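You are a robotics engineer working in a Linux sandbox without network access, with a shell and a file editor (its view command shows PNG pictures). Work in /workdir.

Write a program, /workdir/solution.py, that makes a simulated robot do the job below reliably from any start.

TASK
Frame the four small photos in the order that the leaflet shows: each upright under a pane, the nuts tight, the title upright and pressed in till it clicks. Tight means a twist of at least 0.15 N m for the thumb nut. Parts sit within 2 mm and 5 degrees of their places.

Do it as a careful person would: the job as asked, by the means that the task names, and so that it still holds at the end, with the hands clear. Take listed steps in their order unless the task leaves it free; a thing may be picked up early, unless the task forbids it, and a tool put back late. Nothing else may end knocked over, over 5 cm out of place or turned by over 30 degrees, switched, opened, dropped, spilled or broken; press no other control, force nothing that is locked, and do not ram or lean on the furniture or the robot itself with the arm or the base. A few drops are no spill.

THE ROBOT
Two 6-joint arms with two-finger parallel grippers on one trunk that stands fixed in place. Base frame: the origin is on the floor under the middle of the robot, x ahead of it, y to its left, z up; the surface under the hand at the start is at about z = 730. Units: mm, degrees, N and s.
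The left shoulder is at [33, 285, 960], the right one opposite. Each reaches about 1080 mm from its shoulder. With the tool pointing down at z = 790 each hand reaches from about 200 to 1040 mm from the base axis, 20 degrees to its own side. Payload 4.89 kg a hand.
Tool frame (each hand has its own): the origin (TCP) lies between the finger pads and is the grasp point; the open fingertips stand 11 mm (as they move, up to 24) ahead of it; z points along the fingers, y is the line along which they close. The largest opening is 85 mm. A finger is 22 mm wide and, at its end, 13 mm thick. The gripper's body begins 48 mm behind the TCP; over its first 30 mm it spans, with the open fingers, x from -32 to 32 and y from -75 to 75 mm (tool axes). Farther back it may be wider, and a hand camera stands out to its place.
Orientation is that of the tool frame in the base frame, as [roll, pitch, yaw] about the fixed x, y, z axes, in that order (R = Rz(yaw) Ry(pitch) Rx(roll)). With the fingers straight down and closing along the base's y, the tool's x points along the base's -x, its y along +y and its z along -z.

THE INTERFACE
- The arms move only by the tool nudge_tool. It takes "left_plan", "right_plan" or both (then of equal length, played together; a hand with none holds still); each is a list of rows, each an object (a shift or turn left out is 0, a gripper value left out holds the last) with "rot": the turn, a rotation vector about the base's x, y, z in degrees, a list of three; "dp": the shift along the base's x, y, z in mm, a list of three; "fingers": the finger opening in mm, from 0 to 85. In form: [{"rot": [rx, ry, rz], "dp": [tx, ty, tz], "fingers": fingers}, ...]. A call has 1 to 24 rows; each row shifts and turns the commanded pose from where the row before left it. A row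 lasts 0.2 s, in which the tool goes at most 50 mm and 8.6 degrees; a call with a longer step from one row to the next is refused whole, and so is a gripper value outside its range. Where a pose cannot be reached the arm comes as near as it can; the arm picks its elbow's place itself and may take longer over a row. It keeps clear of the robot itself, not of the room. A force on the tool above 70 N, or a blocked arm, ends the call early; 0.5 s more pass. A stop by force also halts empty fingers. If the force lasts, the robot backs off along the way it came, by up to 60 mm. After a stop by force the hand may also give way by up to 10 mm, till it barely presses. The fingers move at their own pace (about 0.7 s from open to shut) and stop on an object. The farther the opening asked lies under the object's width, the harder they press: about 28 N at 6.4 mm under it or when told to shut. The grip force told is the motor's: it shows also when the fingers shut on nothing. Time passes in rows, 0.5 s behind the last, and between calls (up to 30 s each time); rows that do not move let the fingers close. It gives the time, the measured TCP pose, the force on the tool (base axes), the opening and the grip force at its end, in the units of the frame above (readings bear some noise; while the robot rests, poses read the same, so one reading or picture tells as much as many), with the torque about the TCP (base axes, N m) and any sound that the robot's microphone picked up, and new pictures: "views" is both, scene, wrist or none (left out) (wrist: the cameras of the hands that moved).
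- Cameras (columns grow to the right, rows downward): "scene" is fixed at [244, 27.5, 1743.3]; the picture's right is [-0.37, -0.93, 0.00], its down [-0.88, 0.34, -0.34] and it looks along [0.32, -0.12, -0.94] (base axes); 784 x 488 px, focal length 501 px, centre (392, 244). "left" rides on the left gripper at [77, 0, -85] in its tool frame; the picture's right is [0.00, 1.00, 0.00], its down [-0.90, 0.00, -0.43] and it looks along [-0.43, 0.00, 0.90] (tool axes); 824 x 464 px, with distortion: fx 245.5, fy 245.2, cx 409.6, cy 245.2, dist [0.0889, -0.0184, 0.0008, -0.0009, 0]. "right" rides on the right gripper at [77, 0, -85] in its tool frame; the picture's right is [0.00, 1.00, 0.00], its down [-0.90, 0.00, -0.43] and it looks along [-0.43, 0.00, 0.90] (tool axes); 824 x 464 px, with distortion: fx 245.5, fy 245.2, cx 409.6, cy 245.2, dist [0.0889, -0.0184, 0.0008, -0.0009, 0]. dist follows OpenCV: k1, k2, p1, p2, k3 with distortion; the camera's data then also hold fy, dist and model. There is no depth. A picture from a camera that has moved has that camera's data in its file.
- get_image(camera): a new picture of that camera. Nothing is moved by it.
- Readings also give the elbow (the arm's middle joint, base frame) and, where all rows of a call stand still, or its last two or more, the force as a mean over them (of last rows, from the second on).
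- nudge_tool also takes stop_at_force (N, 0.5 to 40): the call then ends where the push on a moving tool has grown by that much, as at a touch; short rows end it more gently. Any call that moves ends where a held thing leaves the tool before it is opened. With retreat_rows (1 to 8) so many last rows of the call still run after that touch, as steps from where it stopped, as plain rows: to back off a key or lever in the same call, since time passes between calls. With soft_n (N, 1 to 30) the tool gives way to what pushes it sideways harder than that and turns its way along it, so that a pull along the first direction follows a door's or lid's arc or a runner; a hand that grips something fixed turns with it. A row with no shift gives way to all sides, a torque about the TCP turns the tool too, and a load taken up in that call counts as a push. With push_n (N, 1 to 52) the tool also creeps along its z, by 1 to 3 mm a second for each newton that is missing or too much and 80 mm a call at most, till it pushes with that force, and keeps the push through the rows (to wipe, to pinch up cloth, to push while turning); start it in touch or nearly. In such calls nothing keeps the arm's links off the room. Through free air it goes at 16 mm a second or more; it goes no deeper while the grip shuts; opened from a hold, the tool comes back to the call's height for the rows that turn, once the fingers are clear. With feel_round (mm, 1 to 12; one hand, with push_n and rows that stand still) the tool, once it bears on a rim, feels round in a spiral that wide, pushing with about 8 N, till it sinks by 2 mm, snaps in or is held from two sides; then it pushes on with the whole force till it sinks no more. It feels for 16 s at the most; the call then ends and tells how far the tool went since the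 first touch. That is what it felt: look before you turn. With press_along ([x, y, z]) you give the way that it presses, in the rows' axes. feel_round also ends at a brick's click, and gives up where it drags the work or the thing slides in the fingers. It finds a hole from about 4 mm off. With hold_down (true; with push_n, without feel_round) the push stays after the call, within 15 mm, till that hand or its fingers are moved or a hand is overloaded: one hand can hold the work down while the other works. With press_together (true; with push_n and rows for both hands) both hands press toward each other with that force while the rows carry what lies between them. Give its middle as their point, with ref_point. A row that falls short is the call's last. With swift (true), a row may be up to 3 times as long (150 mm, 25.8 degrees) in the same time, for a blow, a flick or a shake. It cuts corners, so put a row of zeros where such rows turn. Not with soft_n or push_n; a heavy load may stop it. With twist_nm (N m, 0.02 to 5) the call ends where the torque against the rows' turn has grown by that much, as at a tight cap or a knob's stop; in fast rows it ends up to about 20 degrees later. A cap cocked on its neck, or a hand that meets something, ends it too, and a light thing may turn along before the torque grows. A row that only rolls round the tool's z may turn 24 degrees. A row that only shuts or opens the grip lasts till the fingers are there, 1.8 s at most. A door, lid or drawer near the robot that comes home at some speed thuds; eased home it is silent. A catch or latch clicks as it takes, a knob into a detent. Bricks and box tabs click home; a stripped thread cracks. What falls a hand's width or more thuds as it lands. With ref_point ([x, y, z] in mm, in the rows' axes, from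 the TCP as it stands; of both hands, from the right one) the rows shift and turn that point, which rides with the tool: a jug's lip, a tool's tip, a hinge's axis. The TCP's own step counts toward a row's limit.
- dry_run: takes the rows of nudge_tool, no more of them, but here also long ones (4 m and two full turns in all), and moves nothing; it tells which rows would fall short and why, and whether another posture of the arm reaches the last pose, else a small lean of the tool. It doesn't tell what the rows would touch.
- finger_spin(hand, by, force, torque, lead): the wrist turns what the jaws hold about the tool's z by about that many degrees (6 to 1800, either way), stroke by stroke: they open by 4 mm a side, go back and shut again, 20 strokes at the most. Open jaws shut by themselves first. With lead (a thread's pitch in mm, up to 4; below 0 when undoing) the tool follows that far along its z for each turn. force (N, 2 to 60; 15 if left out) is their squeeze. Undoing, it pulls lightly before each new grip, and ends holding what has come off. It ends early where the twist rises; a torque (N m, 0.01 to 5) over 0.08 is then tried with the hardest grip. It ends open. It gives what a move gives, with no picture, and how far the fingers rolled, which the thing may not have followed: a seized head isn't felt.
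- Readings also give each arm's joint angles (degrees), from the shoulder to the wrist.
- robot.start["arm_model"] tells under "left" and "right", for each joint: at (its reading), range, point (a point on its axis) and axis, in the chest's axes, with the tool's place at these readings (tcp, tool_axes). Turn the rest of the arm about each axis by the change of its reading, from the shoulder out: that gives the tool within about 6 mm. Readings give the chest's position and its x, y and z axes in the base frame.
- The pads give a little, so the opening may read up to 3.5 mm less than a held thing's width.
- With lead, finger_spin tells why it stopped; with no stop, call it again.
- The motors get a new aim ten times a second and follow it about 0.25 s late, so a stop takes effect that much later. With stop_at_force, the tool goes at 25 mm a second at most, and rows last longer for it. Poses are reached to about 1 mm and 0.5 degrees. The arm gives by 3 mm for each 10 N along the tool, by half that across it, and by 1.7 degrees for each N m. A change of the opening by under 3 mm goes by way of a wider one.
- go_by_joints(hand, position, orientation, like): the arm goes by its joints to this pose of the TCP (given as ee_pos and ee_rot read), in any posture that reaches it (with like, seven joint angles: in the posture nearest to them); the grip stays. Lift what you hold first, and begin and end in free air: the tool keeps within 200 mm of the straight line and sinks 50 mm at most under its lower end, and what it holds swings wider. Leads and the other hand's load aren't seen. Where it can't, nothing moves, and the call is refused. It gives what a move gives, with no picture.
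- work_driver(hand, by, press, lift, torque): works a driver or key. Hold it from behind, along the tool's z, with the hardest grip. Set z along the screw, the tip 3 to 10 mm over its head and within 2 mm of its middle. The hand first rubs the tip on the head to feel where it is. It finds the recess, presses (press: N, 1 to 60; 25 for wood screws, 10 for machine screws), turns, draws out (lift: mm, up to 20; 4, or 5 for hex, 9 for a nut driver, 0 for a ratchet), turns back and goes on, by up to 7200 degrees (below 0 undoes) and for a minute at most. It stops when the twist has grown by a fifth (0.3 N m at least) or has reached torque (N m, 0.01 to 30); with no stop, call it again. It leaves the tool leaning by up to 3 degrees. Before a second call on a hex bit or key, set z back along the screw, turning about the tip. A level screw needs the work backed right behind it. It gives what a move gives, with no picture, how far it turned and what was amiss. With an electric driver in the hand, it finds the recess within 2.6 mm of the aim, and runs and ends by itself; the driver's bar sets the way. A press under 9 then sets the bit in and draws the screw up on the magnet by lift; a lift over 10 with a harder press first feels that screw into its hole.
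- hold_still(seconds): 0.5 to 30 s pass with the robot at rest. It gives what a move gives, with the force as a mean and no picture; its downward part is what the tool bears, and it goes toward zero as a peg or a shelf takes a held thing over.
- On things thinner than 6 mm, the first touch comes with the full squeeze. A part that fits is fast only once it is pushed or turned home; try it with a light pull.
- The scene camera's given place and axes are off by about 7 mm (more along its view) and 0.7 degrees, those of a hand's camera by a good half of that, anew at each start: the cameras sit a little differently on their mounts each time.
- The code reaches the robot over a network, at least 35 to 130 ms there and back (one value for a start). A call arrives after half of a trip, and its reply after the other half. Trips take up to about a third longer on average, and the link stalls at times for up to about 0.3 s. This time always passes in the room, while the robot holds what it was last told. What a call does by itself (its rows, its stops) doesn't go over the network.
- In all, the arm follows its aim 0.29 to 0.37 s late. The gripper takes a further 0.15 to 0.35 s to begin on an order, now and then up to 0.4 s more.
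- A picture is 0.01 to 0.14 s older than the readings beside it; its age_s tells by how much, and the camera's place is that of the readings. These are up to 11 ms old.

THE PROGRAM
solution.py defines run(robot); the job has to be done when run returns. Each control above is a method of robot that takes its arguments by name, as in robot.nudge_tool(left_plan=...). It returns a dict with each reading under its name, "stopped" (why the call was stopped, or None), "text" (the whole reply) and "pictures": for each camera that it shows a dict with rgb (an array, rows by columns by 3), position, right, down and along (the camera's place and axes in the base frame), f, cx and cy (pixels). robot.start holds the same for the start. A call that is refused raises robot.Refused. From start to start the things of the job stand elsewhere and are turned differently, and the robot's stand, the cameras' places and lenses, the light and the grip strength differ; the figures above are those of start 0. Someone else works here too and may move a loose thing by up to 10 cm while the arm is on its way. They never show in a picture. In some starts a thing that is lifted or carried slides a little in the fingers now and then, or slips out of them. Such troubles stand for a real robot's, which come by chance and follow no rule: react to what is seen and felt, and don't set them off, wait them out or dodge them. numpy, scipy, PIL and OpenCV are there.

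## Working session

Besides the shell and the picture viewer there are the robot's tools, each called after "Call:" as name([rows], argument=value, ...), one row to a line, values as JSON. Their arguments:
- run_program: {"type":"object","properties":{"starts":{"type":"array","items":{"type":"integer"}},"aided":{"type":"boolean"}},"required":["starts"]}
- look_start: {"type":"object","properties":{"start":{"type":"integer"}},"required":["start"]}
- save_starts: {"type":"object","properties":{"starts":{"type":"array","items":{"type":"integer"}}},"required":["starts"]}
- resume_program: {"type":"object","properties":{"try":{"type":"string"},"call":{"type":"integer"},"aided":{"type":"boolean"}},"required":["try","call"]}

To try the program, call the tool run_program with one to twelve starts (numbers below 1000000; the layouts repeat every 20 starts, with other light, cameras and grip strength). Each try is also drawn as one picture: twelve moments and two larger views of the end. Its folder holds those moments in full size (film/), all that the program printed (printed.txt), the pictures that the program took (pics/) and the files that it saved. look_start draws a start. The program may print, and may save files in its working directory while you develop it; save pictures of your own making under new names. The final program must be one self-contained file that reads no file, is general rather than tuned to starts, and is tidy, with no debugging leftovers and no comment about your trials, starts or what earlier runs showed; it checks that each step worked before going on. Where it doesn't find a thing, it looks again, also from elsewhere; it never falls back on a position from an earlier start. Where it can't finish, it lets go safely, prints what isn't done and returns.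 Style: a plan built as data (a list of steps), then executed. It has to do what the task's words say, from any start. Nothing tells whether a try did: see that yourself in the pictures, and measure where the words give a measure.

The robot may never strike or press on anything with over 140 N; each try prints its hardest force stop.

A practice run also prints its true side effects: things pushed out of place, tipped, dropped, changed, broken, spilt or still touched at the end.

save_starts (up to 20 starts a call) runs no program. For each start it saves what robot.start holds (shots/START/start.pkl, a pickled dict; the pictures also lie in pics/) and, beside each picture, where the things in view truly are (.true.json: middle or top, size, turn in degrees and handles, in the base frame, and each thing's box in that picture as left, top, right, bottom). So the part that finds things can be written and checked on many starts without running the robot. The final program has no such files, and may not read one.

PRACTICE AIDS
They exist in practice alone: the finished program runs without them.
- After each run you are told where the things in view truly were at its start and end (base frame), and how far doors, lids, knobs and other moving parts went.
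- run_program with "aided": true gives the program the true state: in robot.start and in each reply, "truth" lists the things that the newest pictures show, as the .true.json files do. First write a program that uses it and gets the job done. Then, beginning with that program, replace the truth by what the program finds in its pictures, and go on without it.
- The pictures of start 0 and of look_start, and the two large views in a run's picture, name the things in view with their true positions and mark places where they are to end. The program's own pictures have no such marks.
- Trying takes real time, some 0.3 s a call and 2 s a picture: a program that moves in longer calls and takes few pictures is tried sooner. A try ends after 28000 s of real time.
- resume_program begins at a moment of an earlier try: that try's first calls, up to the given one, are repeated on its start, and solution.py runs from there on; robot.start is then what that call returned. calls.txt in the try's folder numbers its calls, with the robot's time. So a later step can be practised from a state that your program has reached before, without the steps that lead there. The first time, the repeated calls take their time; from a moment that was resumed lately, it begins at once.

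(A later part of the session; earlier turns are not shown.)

View /tmp/m0.png

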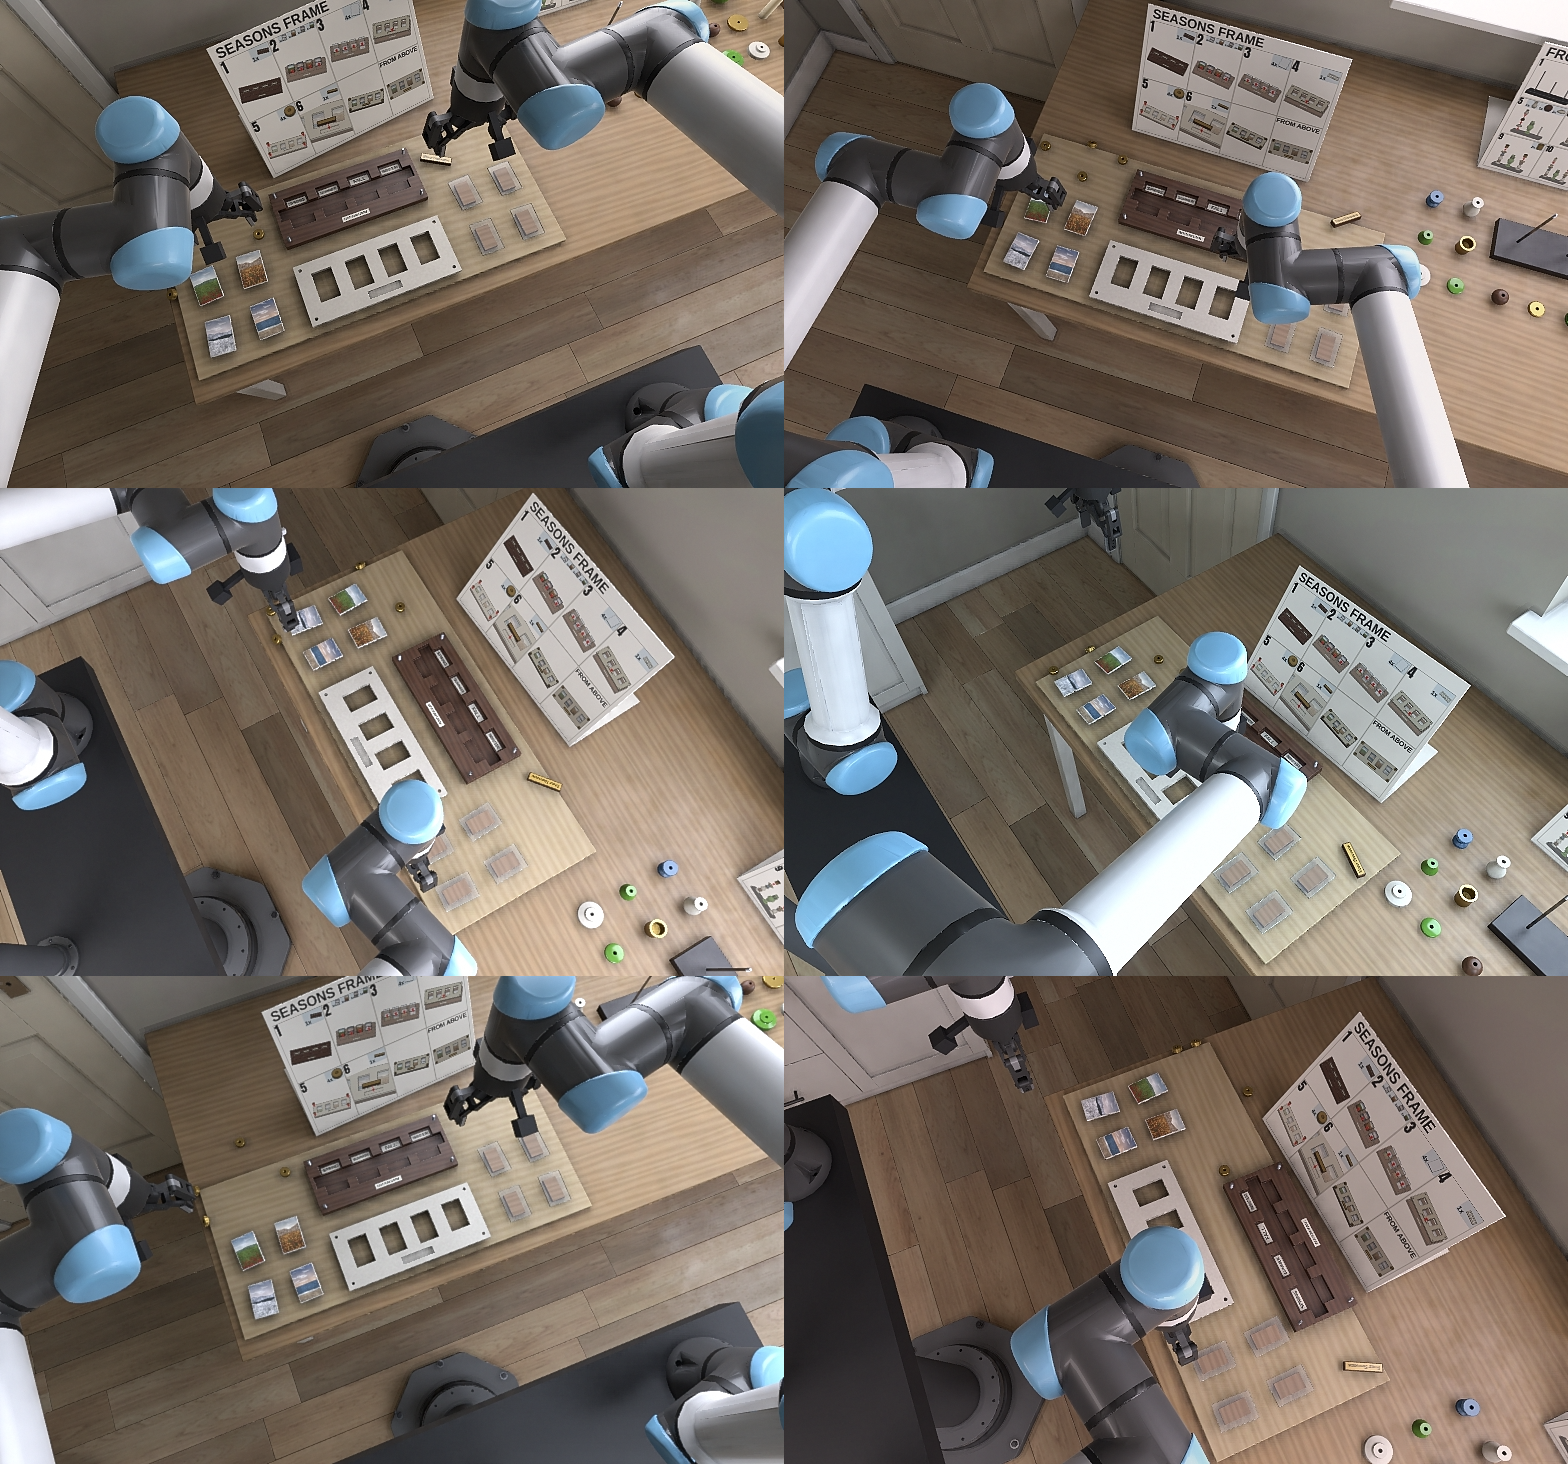

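View /tmp/m6.png

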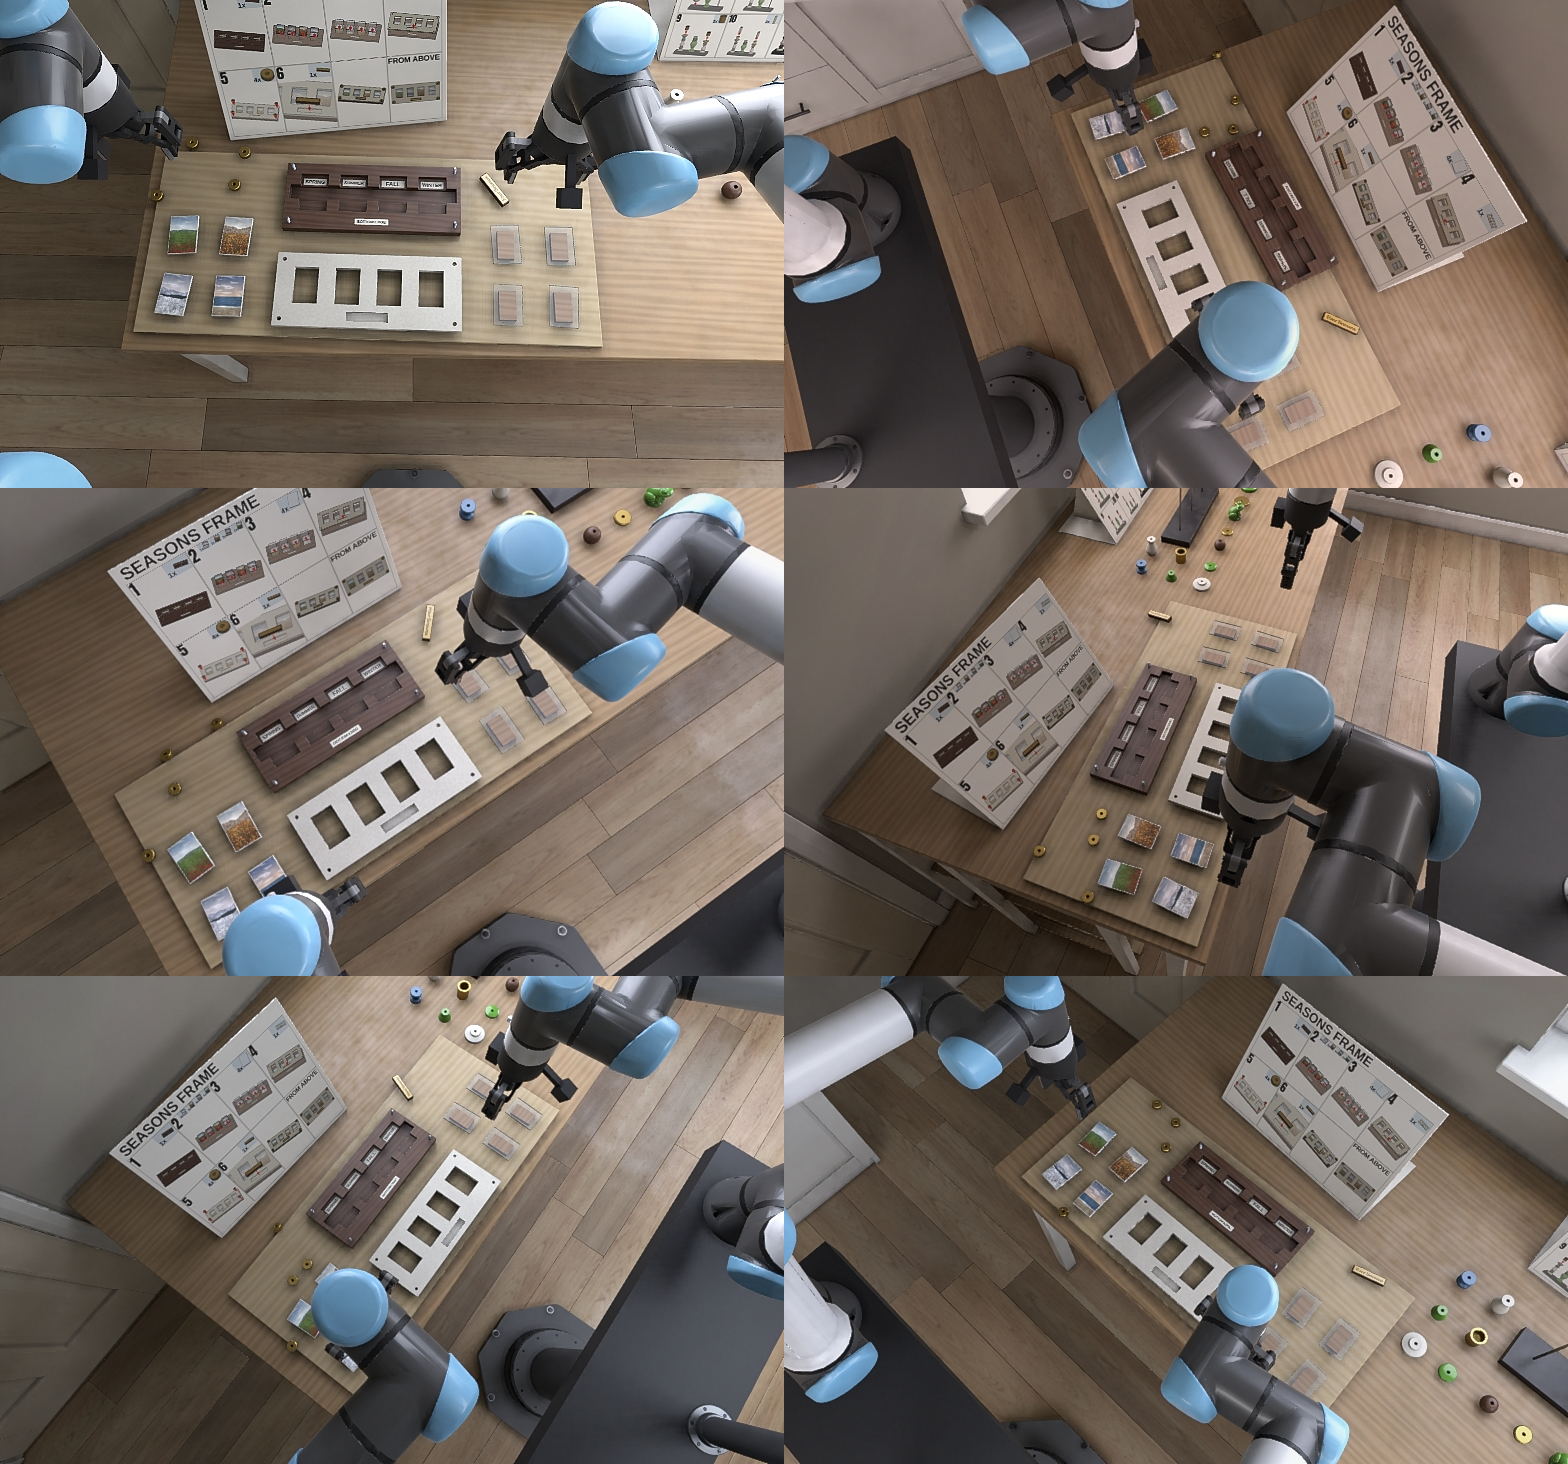

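View /tmp/m12.png

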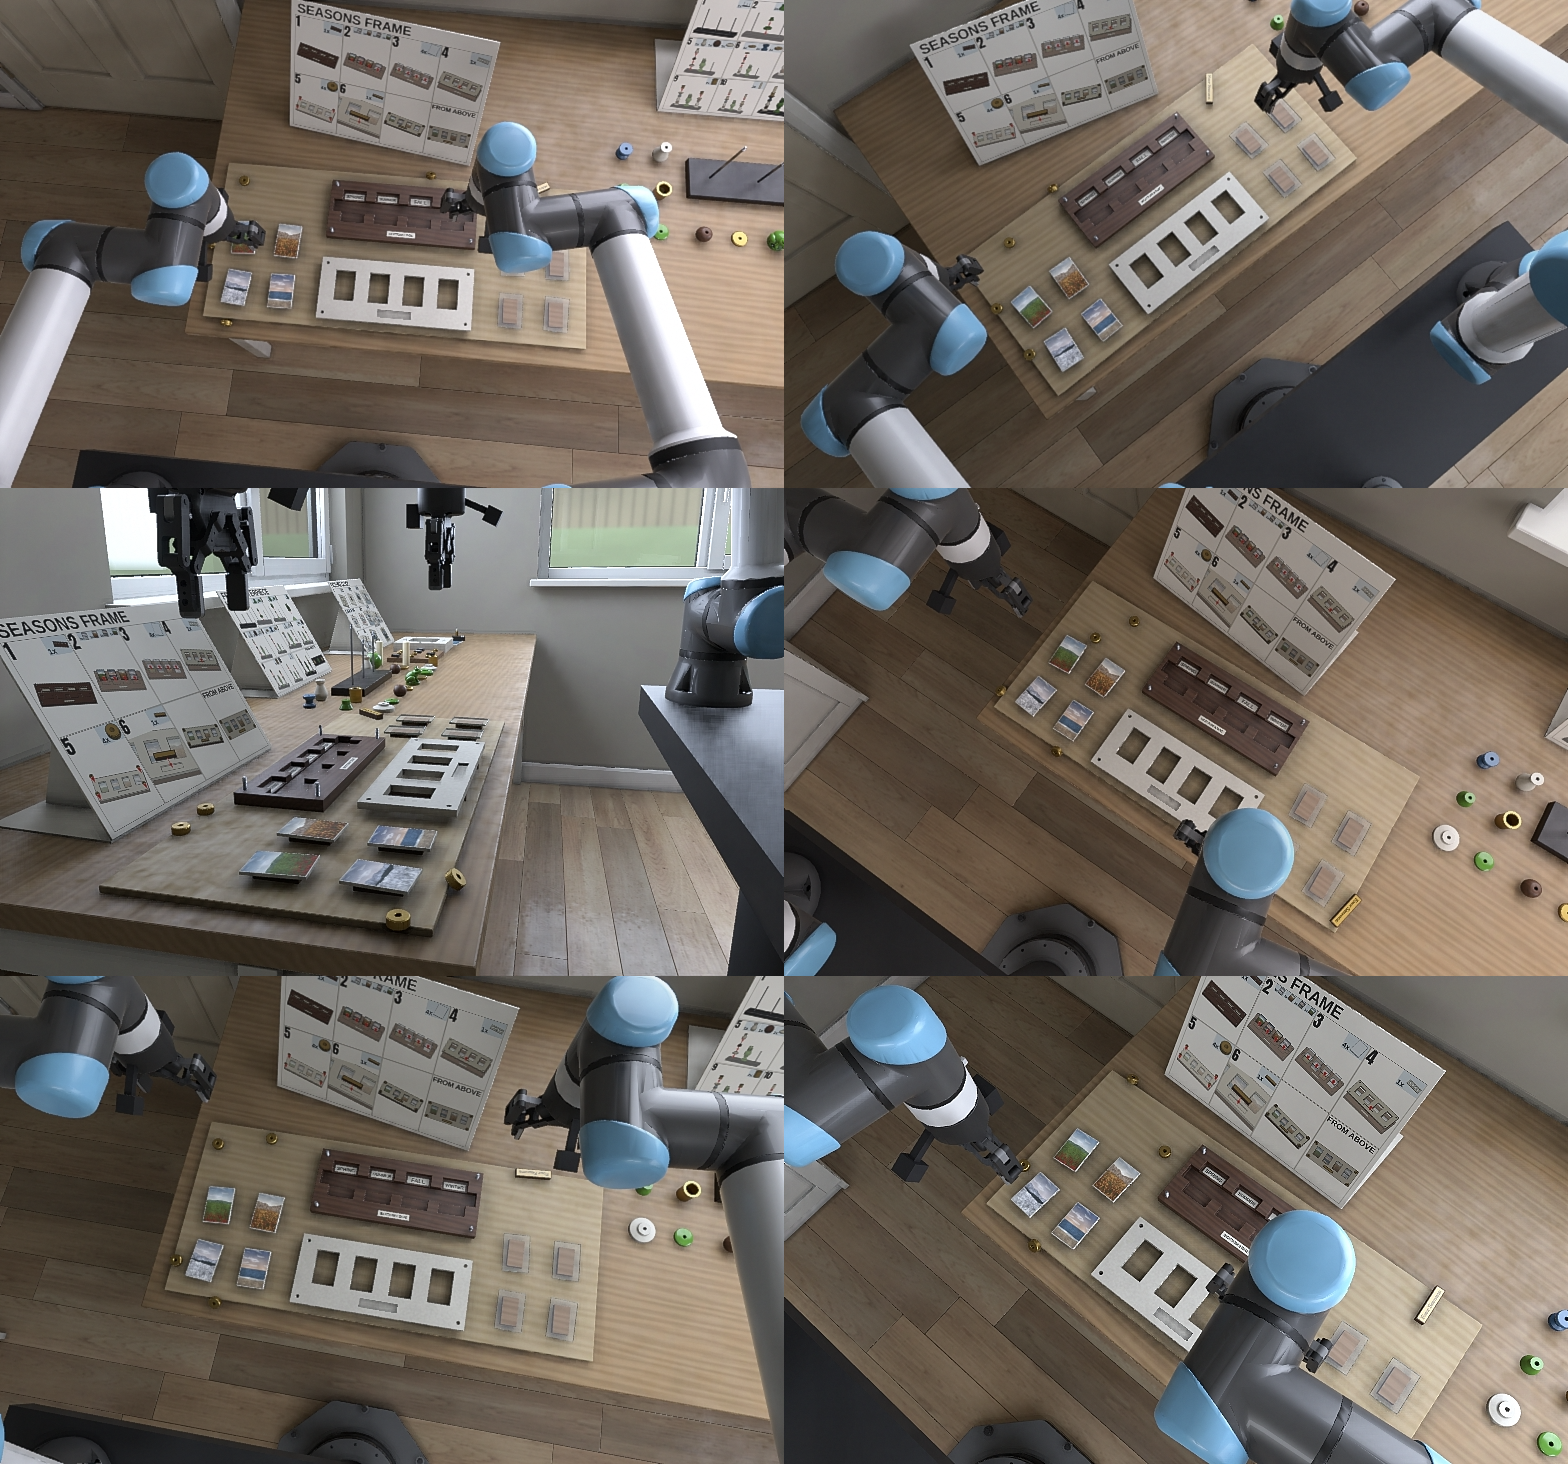

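```bash
cd /workdir; grep -E "START|back board|parts board|nut|title" /tmp/all.txt | sed -n '49,200p' | sed -e 's/\[22.0, 22.0, 10.0\]//; s/{}//; s/\.0//g; s/\[320, 130, 37\]//; s/\[800, 350, 19\]//; s/\[70, 16, 12\]//' | sed -E 's/(START [0-9]+).*/\1/'
```

```text
START 6
    pocketed back board [691, 95, 757]  -91 0 [739, 776] 
    seasons frame parts board [609, 97, 739]  -91 0 [730, 749] 
    thumb nut [694, 493, 744]  -179 0 [739, 749] 
    thumb nut [717, 353, 744]  54 0 [739, 749] 
    thumb nut [785, 341, 744]  131 0 [739, 749] 
    thumb nut [809, 446, 735]  36 0 [730, 740] 
    title plate [714, -128, 745]  35 0 [739, 751] 
START 7
    pocketed back board [794, 136, 757]  92 0 [739, 776] 
    seasons frame parts board [675, 100, 739]  -90 0 [730, 749] 
    thumb nut [744, 343, 744]  -73 0 [739, 749] 
    thumb nut [802, 325, 744]  177 0 [739, 749] 
    thumb nut [835, 386, 744]  -45 0 [739, 749] 
    thumb nut [849, 509, 739]  6 31 [728, 750] 
    title plate [816, -125, 745]  -48 0 [739, 751] 
START 8
    pocketed back board [796, 51, 757]  -90 0 [739, 776] 
    seasons frame parts board [714, 51, 739]  -90 0 [730, 749] 
    thumb nut [761, 447, 744]  37 0 [739, 749] 
    thumb nut [836, 354, 744]  -170 0 [739, 749] 
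    thumb nut [900, 233, 739]  -171 29 [729, 750] 
    thumb nut [900, 337, 739]  -169 30 [729, 750] 
    title plate [847, -196, 745]  138 0 [739, 751] 
START 9
    pocketed back board [789, -102, 757]  -90 0 [739, 776] 
    seasons frame parts board [707, -102, 739]  -90 0 [730, 749] 
    thumb nut [751, 287, 744]  177 0 [739, 749] 
    thumb nut [788, 184, 744]  21 0 [739, 749] 
    thumb nut [795, 129, 744]  -180 0 [739, 749] 
    thumb nut [877, 240, 744]  -17 0 [739, 749] 
    title plate [883, -432, 744]  165 14 [730, 759] 
START 10
    pocketed back board [749, -42, 757]  -90 0 [739, 776] 
    seasons frame parts board [667, -41, 739]  -90 0 [730, 749] 
    thumb nut [663, 358, 744]  -161 0 [739, 749] 
    thumb nut [744, 204, 744]  -54 0 [739, 749] 
    thumb nut [748, 250, 744]  175 0 [739, 749] 
    thumb nut [852, 178, 740]  -172 35 [729, 751] 
    title plate [826, -265, 745]  -21 0 [739, 751] 
START 11
    pocketed back board [802, 7, 757]  -89 0 [739, 776] 
    seasons frame parts board [720, 6, 739]  -89 0 [730, 749] 
    thumb nut [543, 270, 744]  -89 0 [739, 749] 
    thumb nut [806, 217, 744]  -60 0 [739, 749] 
    thumb nut [868, 244, 744]  -162 0 [739, 749] 
    thumb nut [873, 308, 744]  52 0 [739, 749] 
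    title plate [871, -293, 745]  -74 0 [739, 751] 
START 12
    pocketed back board [705, -15, 757]  -90 0 [739, 776] 
    seasons frame parts board [623, -15, 739]  -90 0 [730, 749] 
    thumb nut [436, 332, 741]  86 90 [727, 755] 
    thumb nut [606, 392, 740]  -170 36 [728, 752] 
    thumb nut [754, 341, 744]  65 0 [739, 749] 
    thumb nut [805, -69, 740]  -173 39 [729, 752] 
    title plate [785, -298, 745]  -61 0 [739, 751] 
START 13
    pocketed back board [700, -19, 757]  -89 0 [739, 776] 
    thumb nut [534, 372, 744]  120 0 [739, 749] 
    thumb nut [651, 372, 744]  9 0 [739, 749] 
    thumb nut [750, 275, 744]  -82 0 [739, 749] 
    thumb nut [794, 136, 741]  113 52 [726, 756] 
    title plate [772, -270, 745]  142 0 [739, 751] 
START 14
    pocketed back board [704, -19, 757]  -91 0 [739, 776] 
    seasons frame parts board [622, -17, 739]  -91 0 [730, 749] 
    thumb nut [446, 289, 740]  -169 44 [728, 753] 
    thumb nut [485, 384, 744]  178 0 [739, 749] 
    thumb nut [791, 241, 744]  -20 0 [739, 749] 
    thumb nut [794, 176, 744]  13 0 [739, 749] 
    title plate [723, -397, 745]  139 0 [739, 751] 
START 15
    pocketed back board [807, -50, 757]  -90 0 [739, 776] 
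    seasons frame parts board [725, -50, 739]  -90 0 [730, 749] 
    thumb nut [545, 183, 741]  -96 53 [728, 754] 
    thumb nut [585, 358, 740]  -132 33 [727, 752] 
    thumb nut [789, 261, 744]  174 0 [739, 749] 
    thumb nut [866, 214, 744]  -140 0 [739, 749] 
    title plate [596, -445, 745]  167 0 [739, 751] 
START 16
    pocketed back board [658, -15, 757]  -89 0 [739, 776] 
    seasons frame parts board [576, -16, 739]  -89 0 [730, 749] 
    thumb nut [391, 282, 740]  -33 36 [727, 753] 
    thumb nut [454, 373, 744]  99 0 [739, 749] 
    thumb nut [698, 356, 744]  -135 0 [739, 749] 
    thumb nut [728, 253, 744]  149 0 [739, 749] 
    title plate [745, -273, 745]  95 0 [739, 751] 
START 17
    pocketed back board [766, -104, 757]  -89 0 [739, 776] 
    seasons frame parts board [684, -105, 739]  -89 0 [730, 749] 
    thumb nut [498, 167, 741]  -112 48 [726, 755] 
    thumb nut [596, 286, 744]  102 0 [739, 749] 
    thumb nut [778, 105, 744]  96 0 [739, 749] 
    thumb nut [859, 252, 740]  -110 37 [727, 753] 
    title plate [837, -415, 745]  2 0 [739, 751] 
START 18
    pocketed back board [809, -10, 757]  -89 0 [739, 776] 
    seasons frame parts board [727, -12, 739]  -89 0 [730, 749] 
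    thumb nut [788, 289, 744]  27 0 [739, 749] 
    thumb nut [809, 365, 744]  -176 0 [739, 749] 
    thumb nut [904, 165, 740]  -143 40 [727, 754] 
    thumb nut [910, 121, 741]  -92 90 [728, 754] 
    title plate [835, -218, 745]  -11 0 [739, 751] 
START 19
    pocketed back board [841, -125, 757]  -91 0 [739, 776] 
    thumb nut [758, 267, 744]  130 0 [739, 749] 
    thumb nut [872, 126, 744]  101 0 [739, 749] 
    thumb nut [916, 109, 744]  73 0 [739, 749] 
    thumb nut [916, 184, 744]  81 0 [739, 749] 
    title plate [916, -453, 745]  79 0 [739, 751] 
```

```bash
mkdir -p /workdir/dev && cd /workdir && cat > dev/base.py <<'EOF'
import numpy as np, cv2
from scipy.spatial.transform import Rotation as Rot

def Rz(a): return Rot.from_euler('z', a, degrees=True).as_matrix()
def Ry(a): return Rot.from_euler('y', a, degrees=True).as_matrix()
def Rx(a): return Rot.from_euler('x', a, degrees=True).as_matrix()
DOWN = np.diag([-1.0, 1.0, -1.0])
CAM_P = np.array([77.0, 0, -85])

class Ex:
    def __init__(s, robot):
        s.r = robot; s.last = robot.start
    def pose(s, h):
        return np.array(s.last[h+'_ee_pos'], float), Rot.from_euler('xyz', s.last[h+'_ee_rot'], degrees=True).as_matrix()
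    def call(s, name, **k):
        s.last = getattr(s.r, name)(**k)
        if s.last.get('stopped'): print('STOPPED', name, s.last['stopped'])
        return s.last
    def move(s, h, p, R=None, fingers=None, step=45, **k):
        p0, R0 = s.pose(h)
        R = R0 if R is None else R
        d = np.array(p, float) - p0
        rv = Rot.from_matrix(R @ R0.T).as_rotvec(degrees=True)
        n = int(max(1, np.ceil(np.linalg.norm(d)/step), np.ceil(np.linalg.norm(rv)/8.3)))
        row = {'dp': list(map(float, d/n)), 'rot': list(map(float, rv/n))}
        if fingers is not None: row['fingers'] = fingers
        while n > 0:
            m = min(n, 24); n -= m
            r = s.call('nudge_tool', **{h+'_plan': [row]*m}, **k)
            if r.get('stopped'): break
        return r
    def img(s, h):
        return s.r.get_image(camera=h)['pictures'][h]
    def look(s, h, target, dist, yaw=0, pitch=0, **k):
        R = Rz(yaw) @ Ry(pitch) @ DOWN
        along = R @ np.array([-0.431, 0, 0.9023])
        cam = np.array(target, float) - dist*along
        s.move(h, cam - R @ CAM_P, R, **k)
        return s.img(h)
EOF
python3 - <<'EOF'
import pickle,numpy as np
s=pickle.load(open('/workdir/shots/0/start.pkl','rb'))
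p=s['pictures']['scene']
def ray(u,v): 
    d=p['along']+p['right']*(u-p['cx'])/p['f']+p['down']*(v-p['cy'])/p['f']; return d
for u,v in [(268,178),(432,98)]:
    d=ray(u,v); print(p['position']+d*(730-p['position'][2])/d[2])
for z in (900,950,1000):
    d=ray(207,49); print(p['position']+d*(z-p['position'][2])/d[2])
EOF
```

```text
[832.82793055  96.91951109 730.        ]
[ 895.0131957  -331.23081809  730.        ]
[1068.19024607  117.35956498  900.        ]
[1019.32328022  112.0317122   950.        ]
[ 970.45631436  106.70385942 1000.        ]
```

```bash
cd /workdir && cat dev/base.py > solution.py && cat >> solution.py <<'EOF'

def run(robot):
    e = Ex(robot)
    e.move('left', [500, 450, 1050])
    c = np.array([935., -105, 860]); u = np.array([0.144, -0.99, 0]); up = np.array([0.495, 0.07, 0.866])
    e.look('right', c, 330, yaw=8, pitch=-35)
    for a in (-150, -50, 50, 150):
        for b in (70, -50):
            e.look('right', c + a*u + b*up, 190, yaw=8, pitch=-35)
    e.move('right', [650, -200, 950], DOWN)
    e.look('right', [725, -264, 750], 150)
    e.look('right', [625, -290, 752], 150)
    e.look('right', [707, -50, 757], 220)
    e.look('right', [707, -150, 757], 160)
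    e.look('right', [707, -50, 757], 160)
    e.look('right', [530, -50, 757], 220)
    e.look('right', [530, -50, 757], 150)
    e.move('right', [500, -450, 1050], DOWN)
    e.move('left', [600, 250, 950], DOWN)
    e.look('left', [697, 156, 749], 150)
    e.look('left', [637, 359, 749], 150)
    e.look('left', [570, 240, 752], 200)
    e.look('left', [515, 190, 752], 150)
    e.move('left', [600, 250, 950], DOWN)
    robot.get_image(camera='scene')
EOF
```

```text
(no output)
```

Call:
run_program(starts=[0], aided=true)

```text
start 0: the program ran to its end; ended at 48 s after 46 calls; force stops 0; side effects: none; picture: runs/002_start0/film.png
truly, at the start (base frame, mm): pocketed back board middle [707.0, -50.0, 757.0], turned -90.0 degrees; small poppy photo middle [625.0, 285.0, 751.0], turned -86.0 degrees; acrylic pane middle [515.0, -385.0, 751.0], turned -93.0 degrees; small beach photo middle [515.0, 190.0, 751.0], turned -89.0 degrees; acrylic pane middle [515.0, -290.0, 751.0], turned -91.0 degrees; small autumn photo middle [625.0, 190.0, 751.0], turned -92.0 degrees; acrylic pane middle [625.0, -385.0, 751.0], turned -89.0 degrees; small snow photo middle [515.0, 285.0, 751.0], turned -95.0 degrees; acrylic pane middle [625.0, -290.0, 751.0], turned -87.0 degrees; four-window front middle [530.0, -50.0, 754.0], turned -90.0 degrees; thumb nut middle [697.0, 156.0, 744.0], turned -71.0 degrees; thumb nut middle [637.0, 359.0, 739.0], turned -11.0 degrees; thumb nut middle [799.0, 173.0, 744.0], turned 41.0 degrees; thumb nut middle [699.0, 251.0, 744.0], turned 45.0 degrees; title plate middle [725.0, -264.0, 745.0], turned -122.0 degrees; seasons frame parts board middle [625.0, -50.0, 739.0], turned -90.0 degrees
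truly, at the end (base frame, mm): pocketed back board middle [707.0, -50.0, 757.0], turned -90.0 degrees; small poppy photo middle [625.0, 285.0, 751.0], turned -86.0 degrees; acrylic pane middle [515.0, -385.0, 751.0], turned -93.0 degrees; small beach photo middle [515.0, 190.0, 751.0], turned -89.0 degrees; acrylic pane middle [515.0, -290.0, 751.0], turned -91.0 degrees; small autumn photo middle [625.0, 190.0, 751.0], turned -92.0 degrees; acrylic pane middle [625.0, -385.0, 751.0], turned -89.0 degrees; small snow photo middle [515.0, 285.0, 751.0], turned -95.0 degrees; acrylic pane middle [625.0, -290.0, 751.0], turned -87.0 degrees; four-window front middle [530.0, -50.0, 754.0], turned -90.0 degrees; thumb nut middle [755.0, 237.0, 744.0], turned -60.0 degrees; thumb nut middle [637.0, 359.0, 739.0], turned -11.0 degrees; thumb nut middle [799.0, 173.0, 744.0], turned 41.0 degrees; thumb nut middle [699.0, 251.0, 744.0], turned 45.0 degrees; title plate middle [725.0, -264.0, 745.0], turned -122.0 degrees; seasons frame parts board middle [625.0, -50.0, 739.0], turned -90.0 degrees
```

```bash
cd /workdir; ls runs/002_start0 runs/002_start0/pics; cat runs/002_start0/printed.txt; head -20 runs/002_start0/calls.txt
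```

```text
runs/002_start0:
calls.txt
film
film.png
pics
printed.txt
solution.py

runs/002_start0/pics:
000_left.json
000_left.png
000_right.json
000_right.png
000_scene.json
000_scene.png
003_right.json
003_right.png
006_right.json
006_right.png
008_right.json
008_right.png
010_right.json
010_right.png
012_right.json
012_right.png
015_right.json
015_right.png
017_right.json
017_right.png
019_right.json
019_right.png
021_right.json
021_right.png
025_right.json
025_right.png
027_right.json
027_right.png
030_right.json
030_right.png
032_right.json
032_right.png
034_right.json
034_right.png
037_right.json
037_right.png
039_right.json
039_right.png
044_left.json
044_left.png
046_left.json
046_left.png
049_left.json
049_left.png
051_left.json
051_left.png
053_scene.json
053_scene.png
1 2.2 s nudge_tool
2 4.0 s nudge_tool
3 4.1 s get_image
4 6.2 s nudge_tool
5 6.3 s get_image
6 7.7 s nudge_tool
7 7.8 s get_image
8 9.4 s nudge_tool
9 9.5 s get_image
10 10.8 s nudge_tool
11 11.0 s get_image
12 12.5 s nudge_tool
13 12.7 s get_image
14 14.1 s nudge_tool
15 14.2 s get_image
16 15.8 s nudge_tool
17 15.9 s get_image
18 17.3 s nudge_tool
19 17.4 s get_image
20 19.4 s nudge_tool
```

View /workdir/runs/002_start0/film.png

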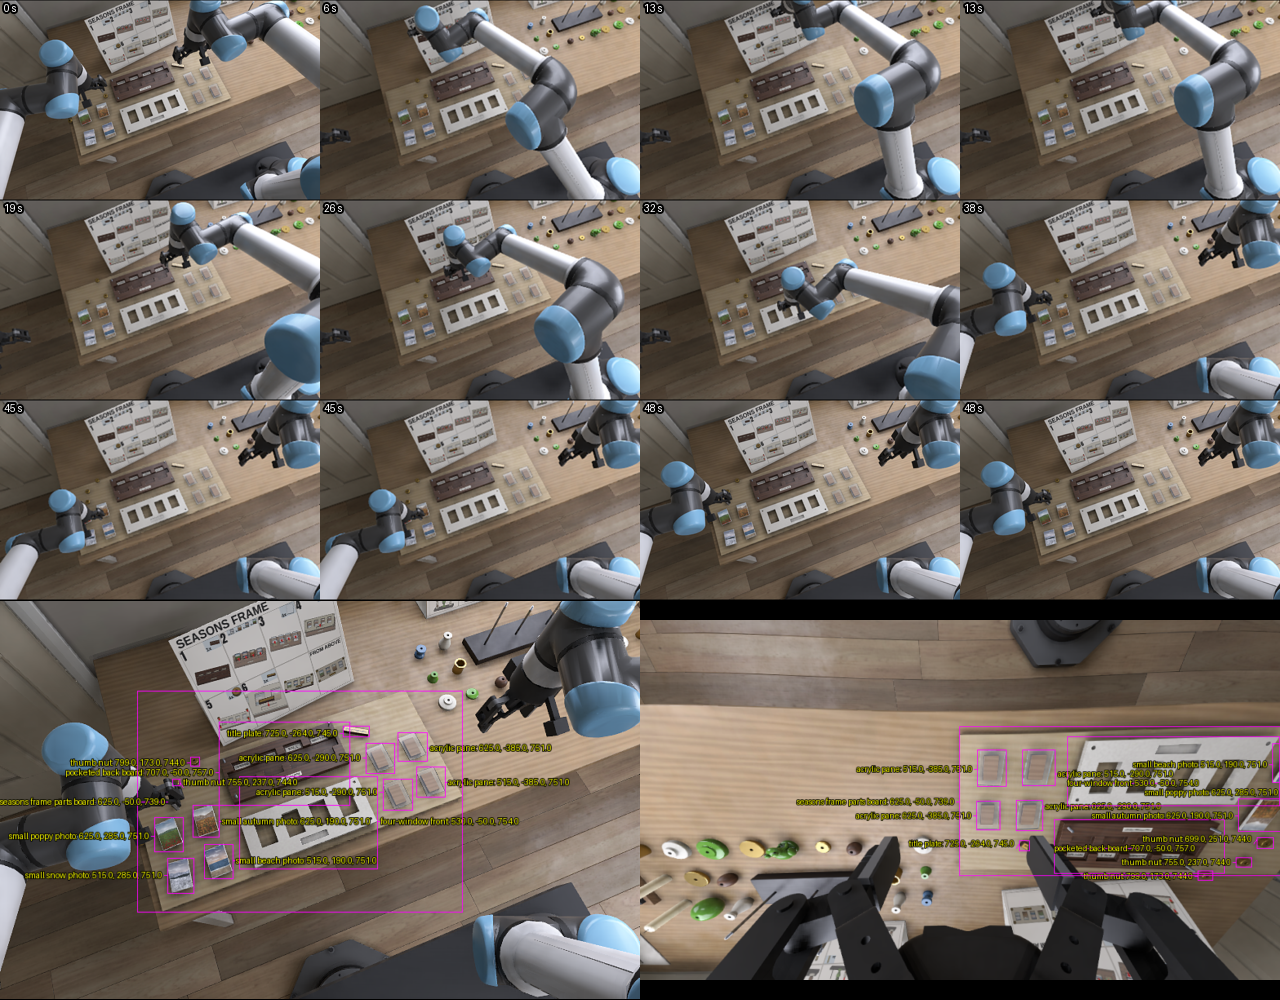

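```bash
cd /workdir/runs/002_start0/pics; python3 -c "
import cv2,numpy as np
im=cv2.imread('003_right.png')[::-1,::-1]
cv2.imwrite('/tmp/a.png',cv2.resize(im,None,fx=2,fy=2,interpolation=cv2.INTER_CUBIC))
ims=[cv2.resize(cv2.imread(f'{i:03d}_right.png')[::-1,::-1][130:400,250:580],None,fx=2,fy=2,interpolation=cv2.INTER_CUBIC) for i in (6,10,15,19,8,12,17,21)]
cv2.imwrite('/tmp/b.png',np.vstack([np.hstack(ims[0:2]),np.hstack(ims[2:4])]))
cv2.imwrite('/tmp/c.png',np.vstack([np.hstack(ims[4:6]),np.hstack(ims[6:8])]))
"
```

```text
(no output)
```

View /tmp/a.png

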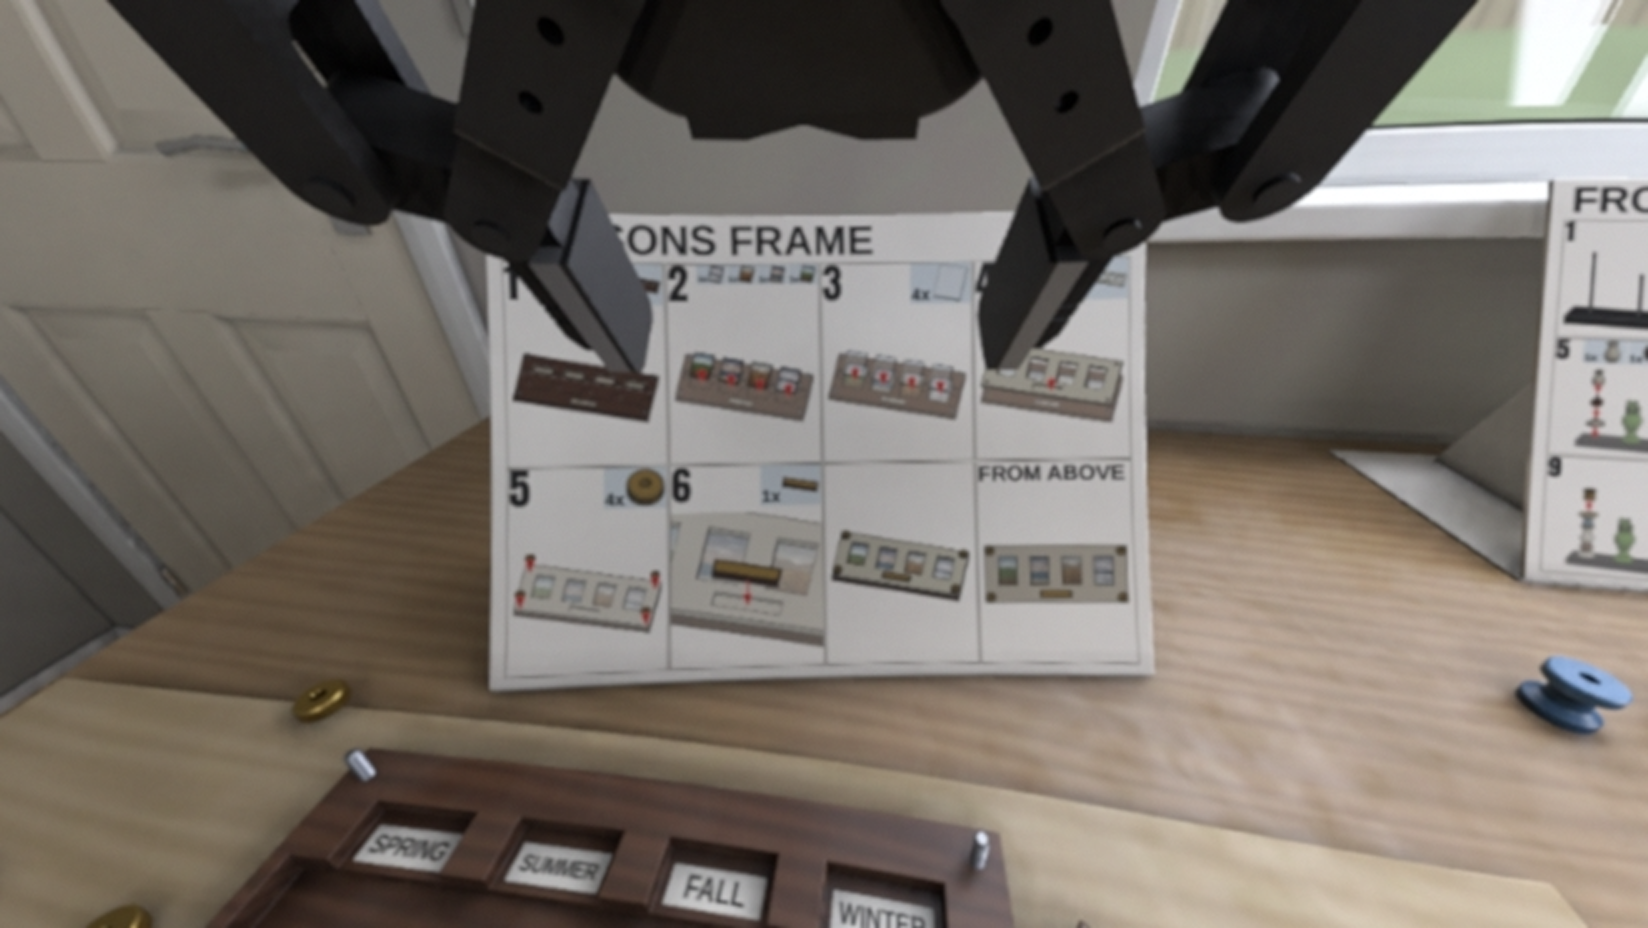

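View /tmp/b.png

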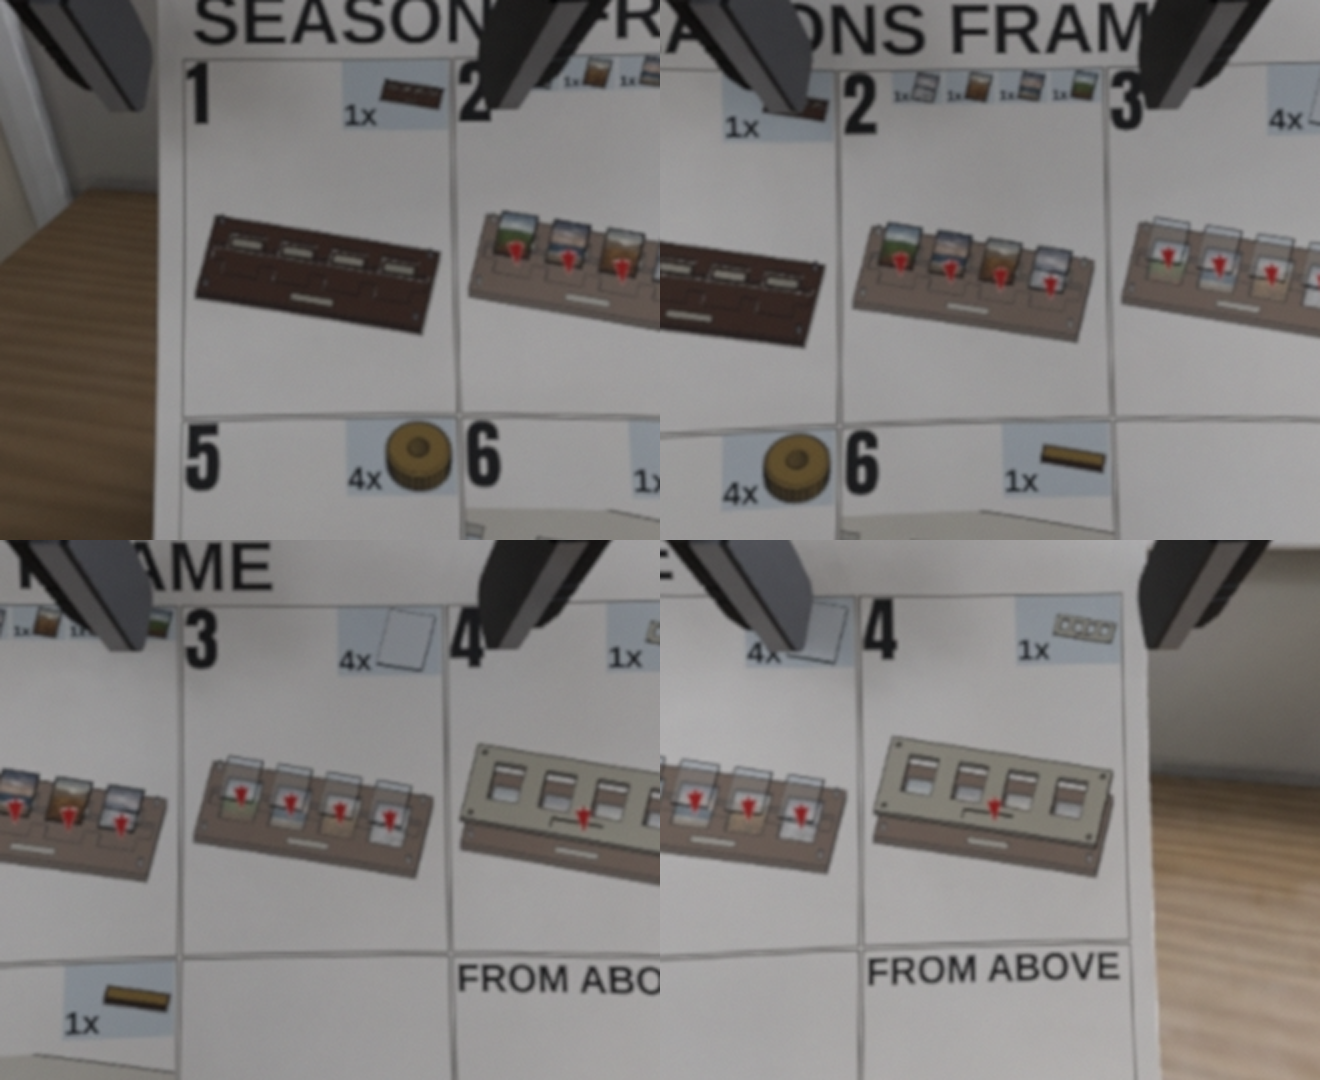

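View /tmp/c.png

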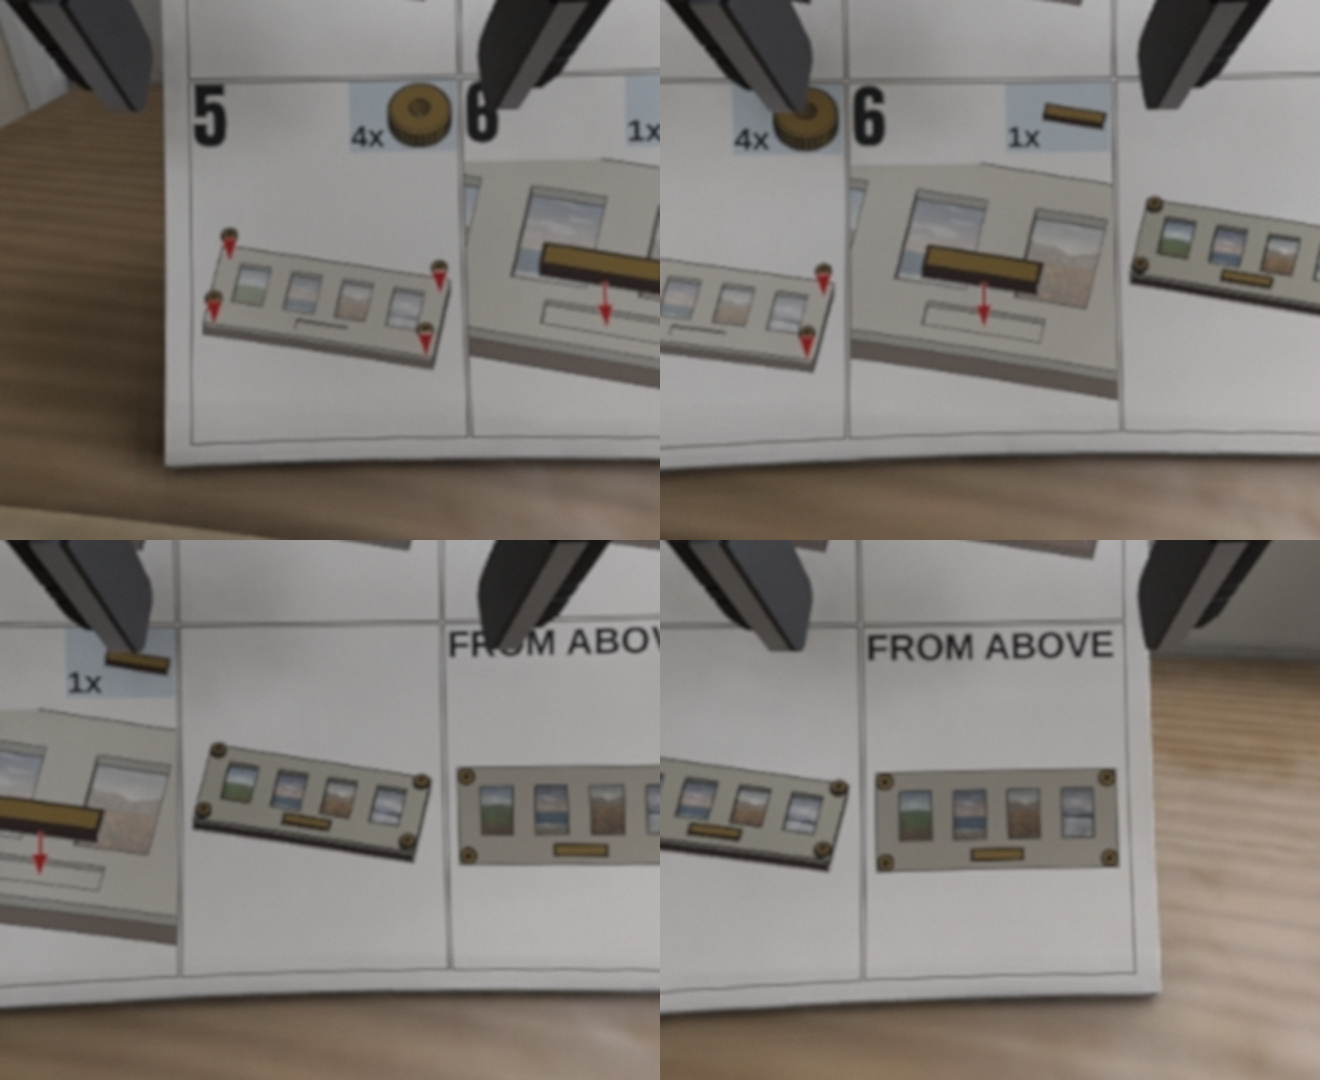

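```bash
cd /workdir/runs/002_start0/pics; python3 -c "
import cv2,numpy as np
def g(n): return cv2.imread(n+'.png')[::-1,::-1]
cv2.imwrite('/tmp/a.png',np.vstack([np.hstack([g('025_right'),g('027_right')]),np.hstack([g('030_right'),g('032_right')]),np.hstack([g('034_right'),g('037_right')])]))
cv2.imwrite('/tmp/b.png',np.vstack([np.hstack([g('039_right'),g('044_left')]),np.hstack([g('046_left'),g('049_left')]),np.hstack([g('051_left'),g('051_left')*0])]))
"
```

```text
(no output)
```

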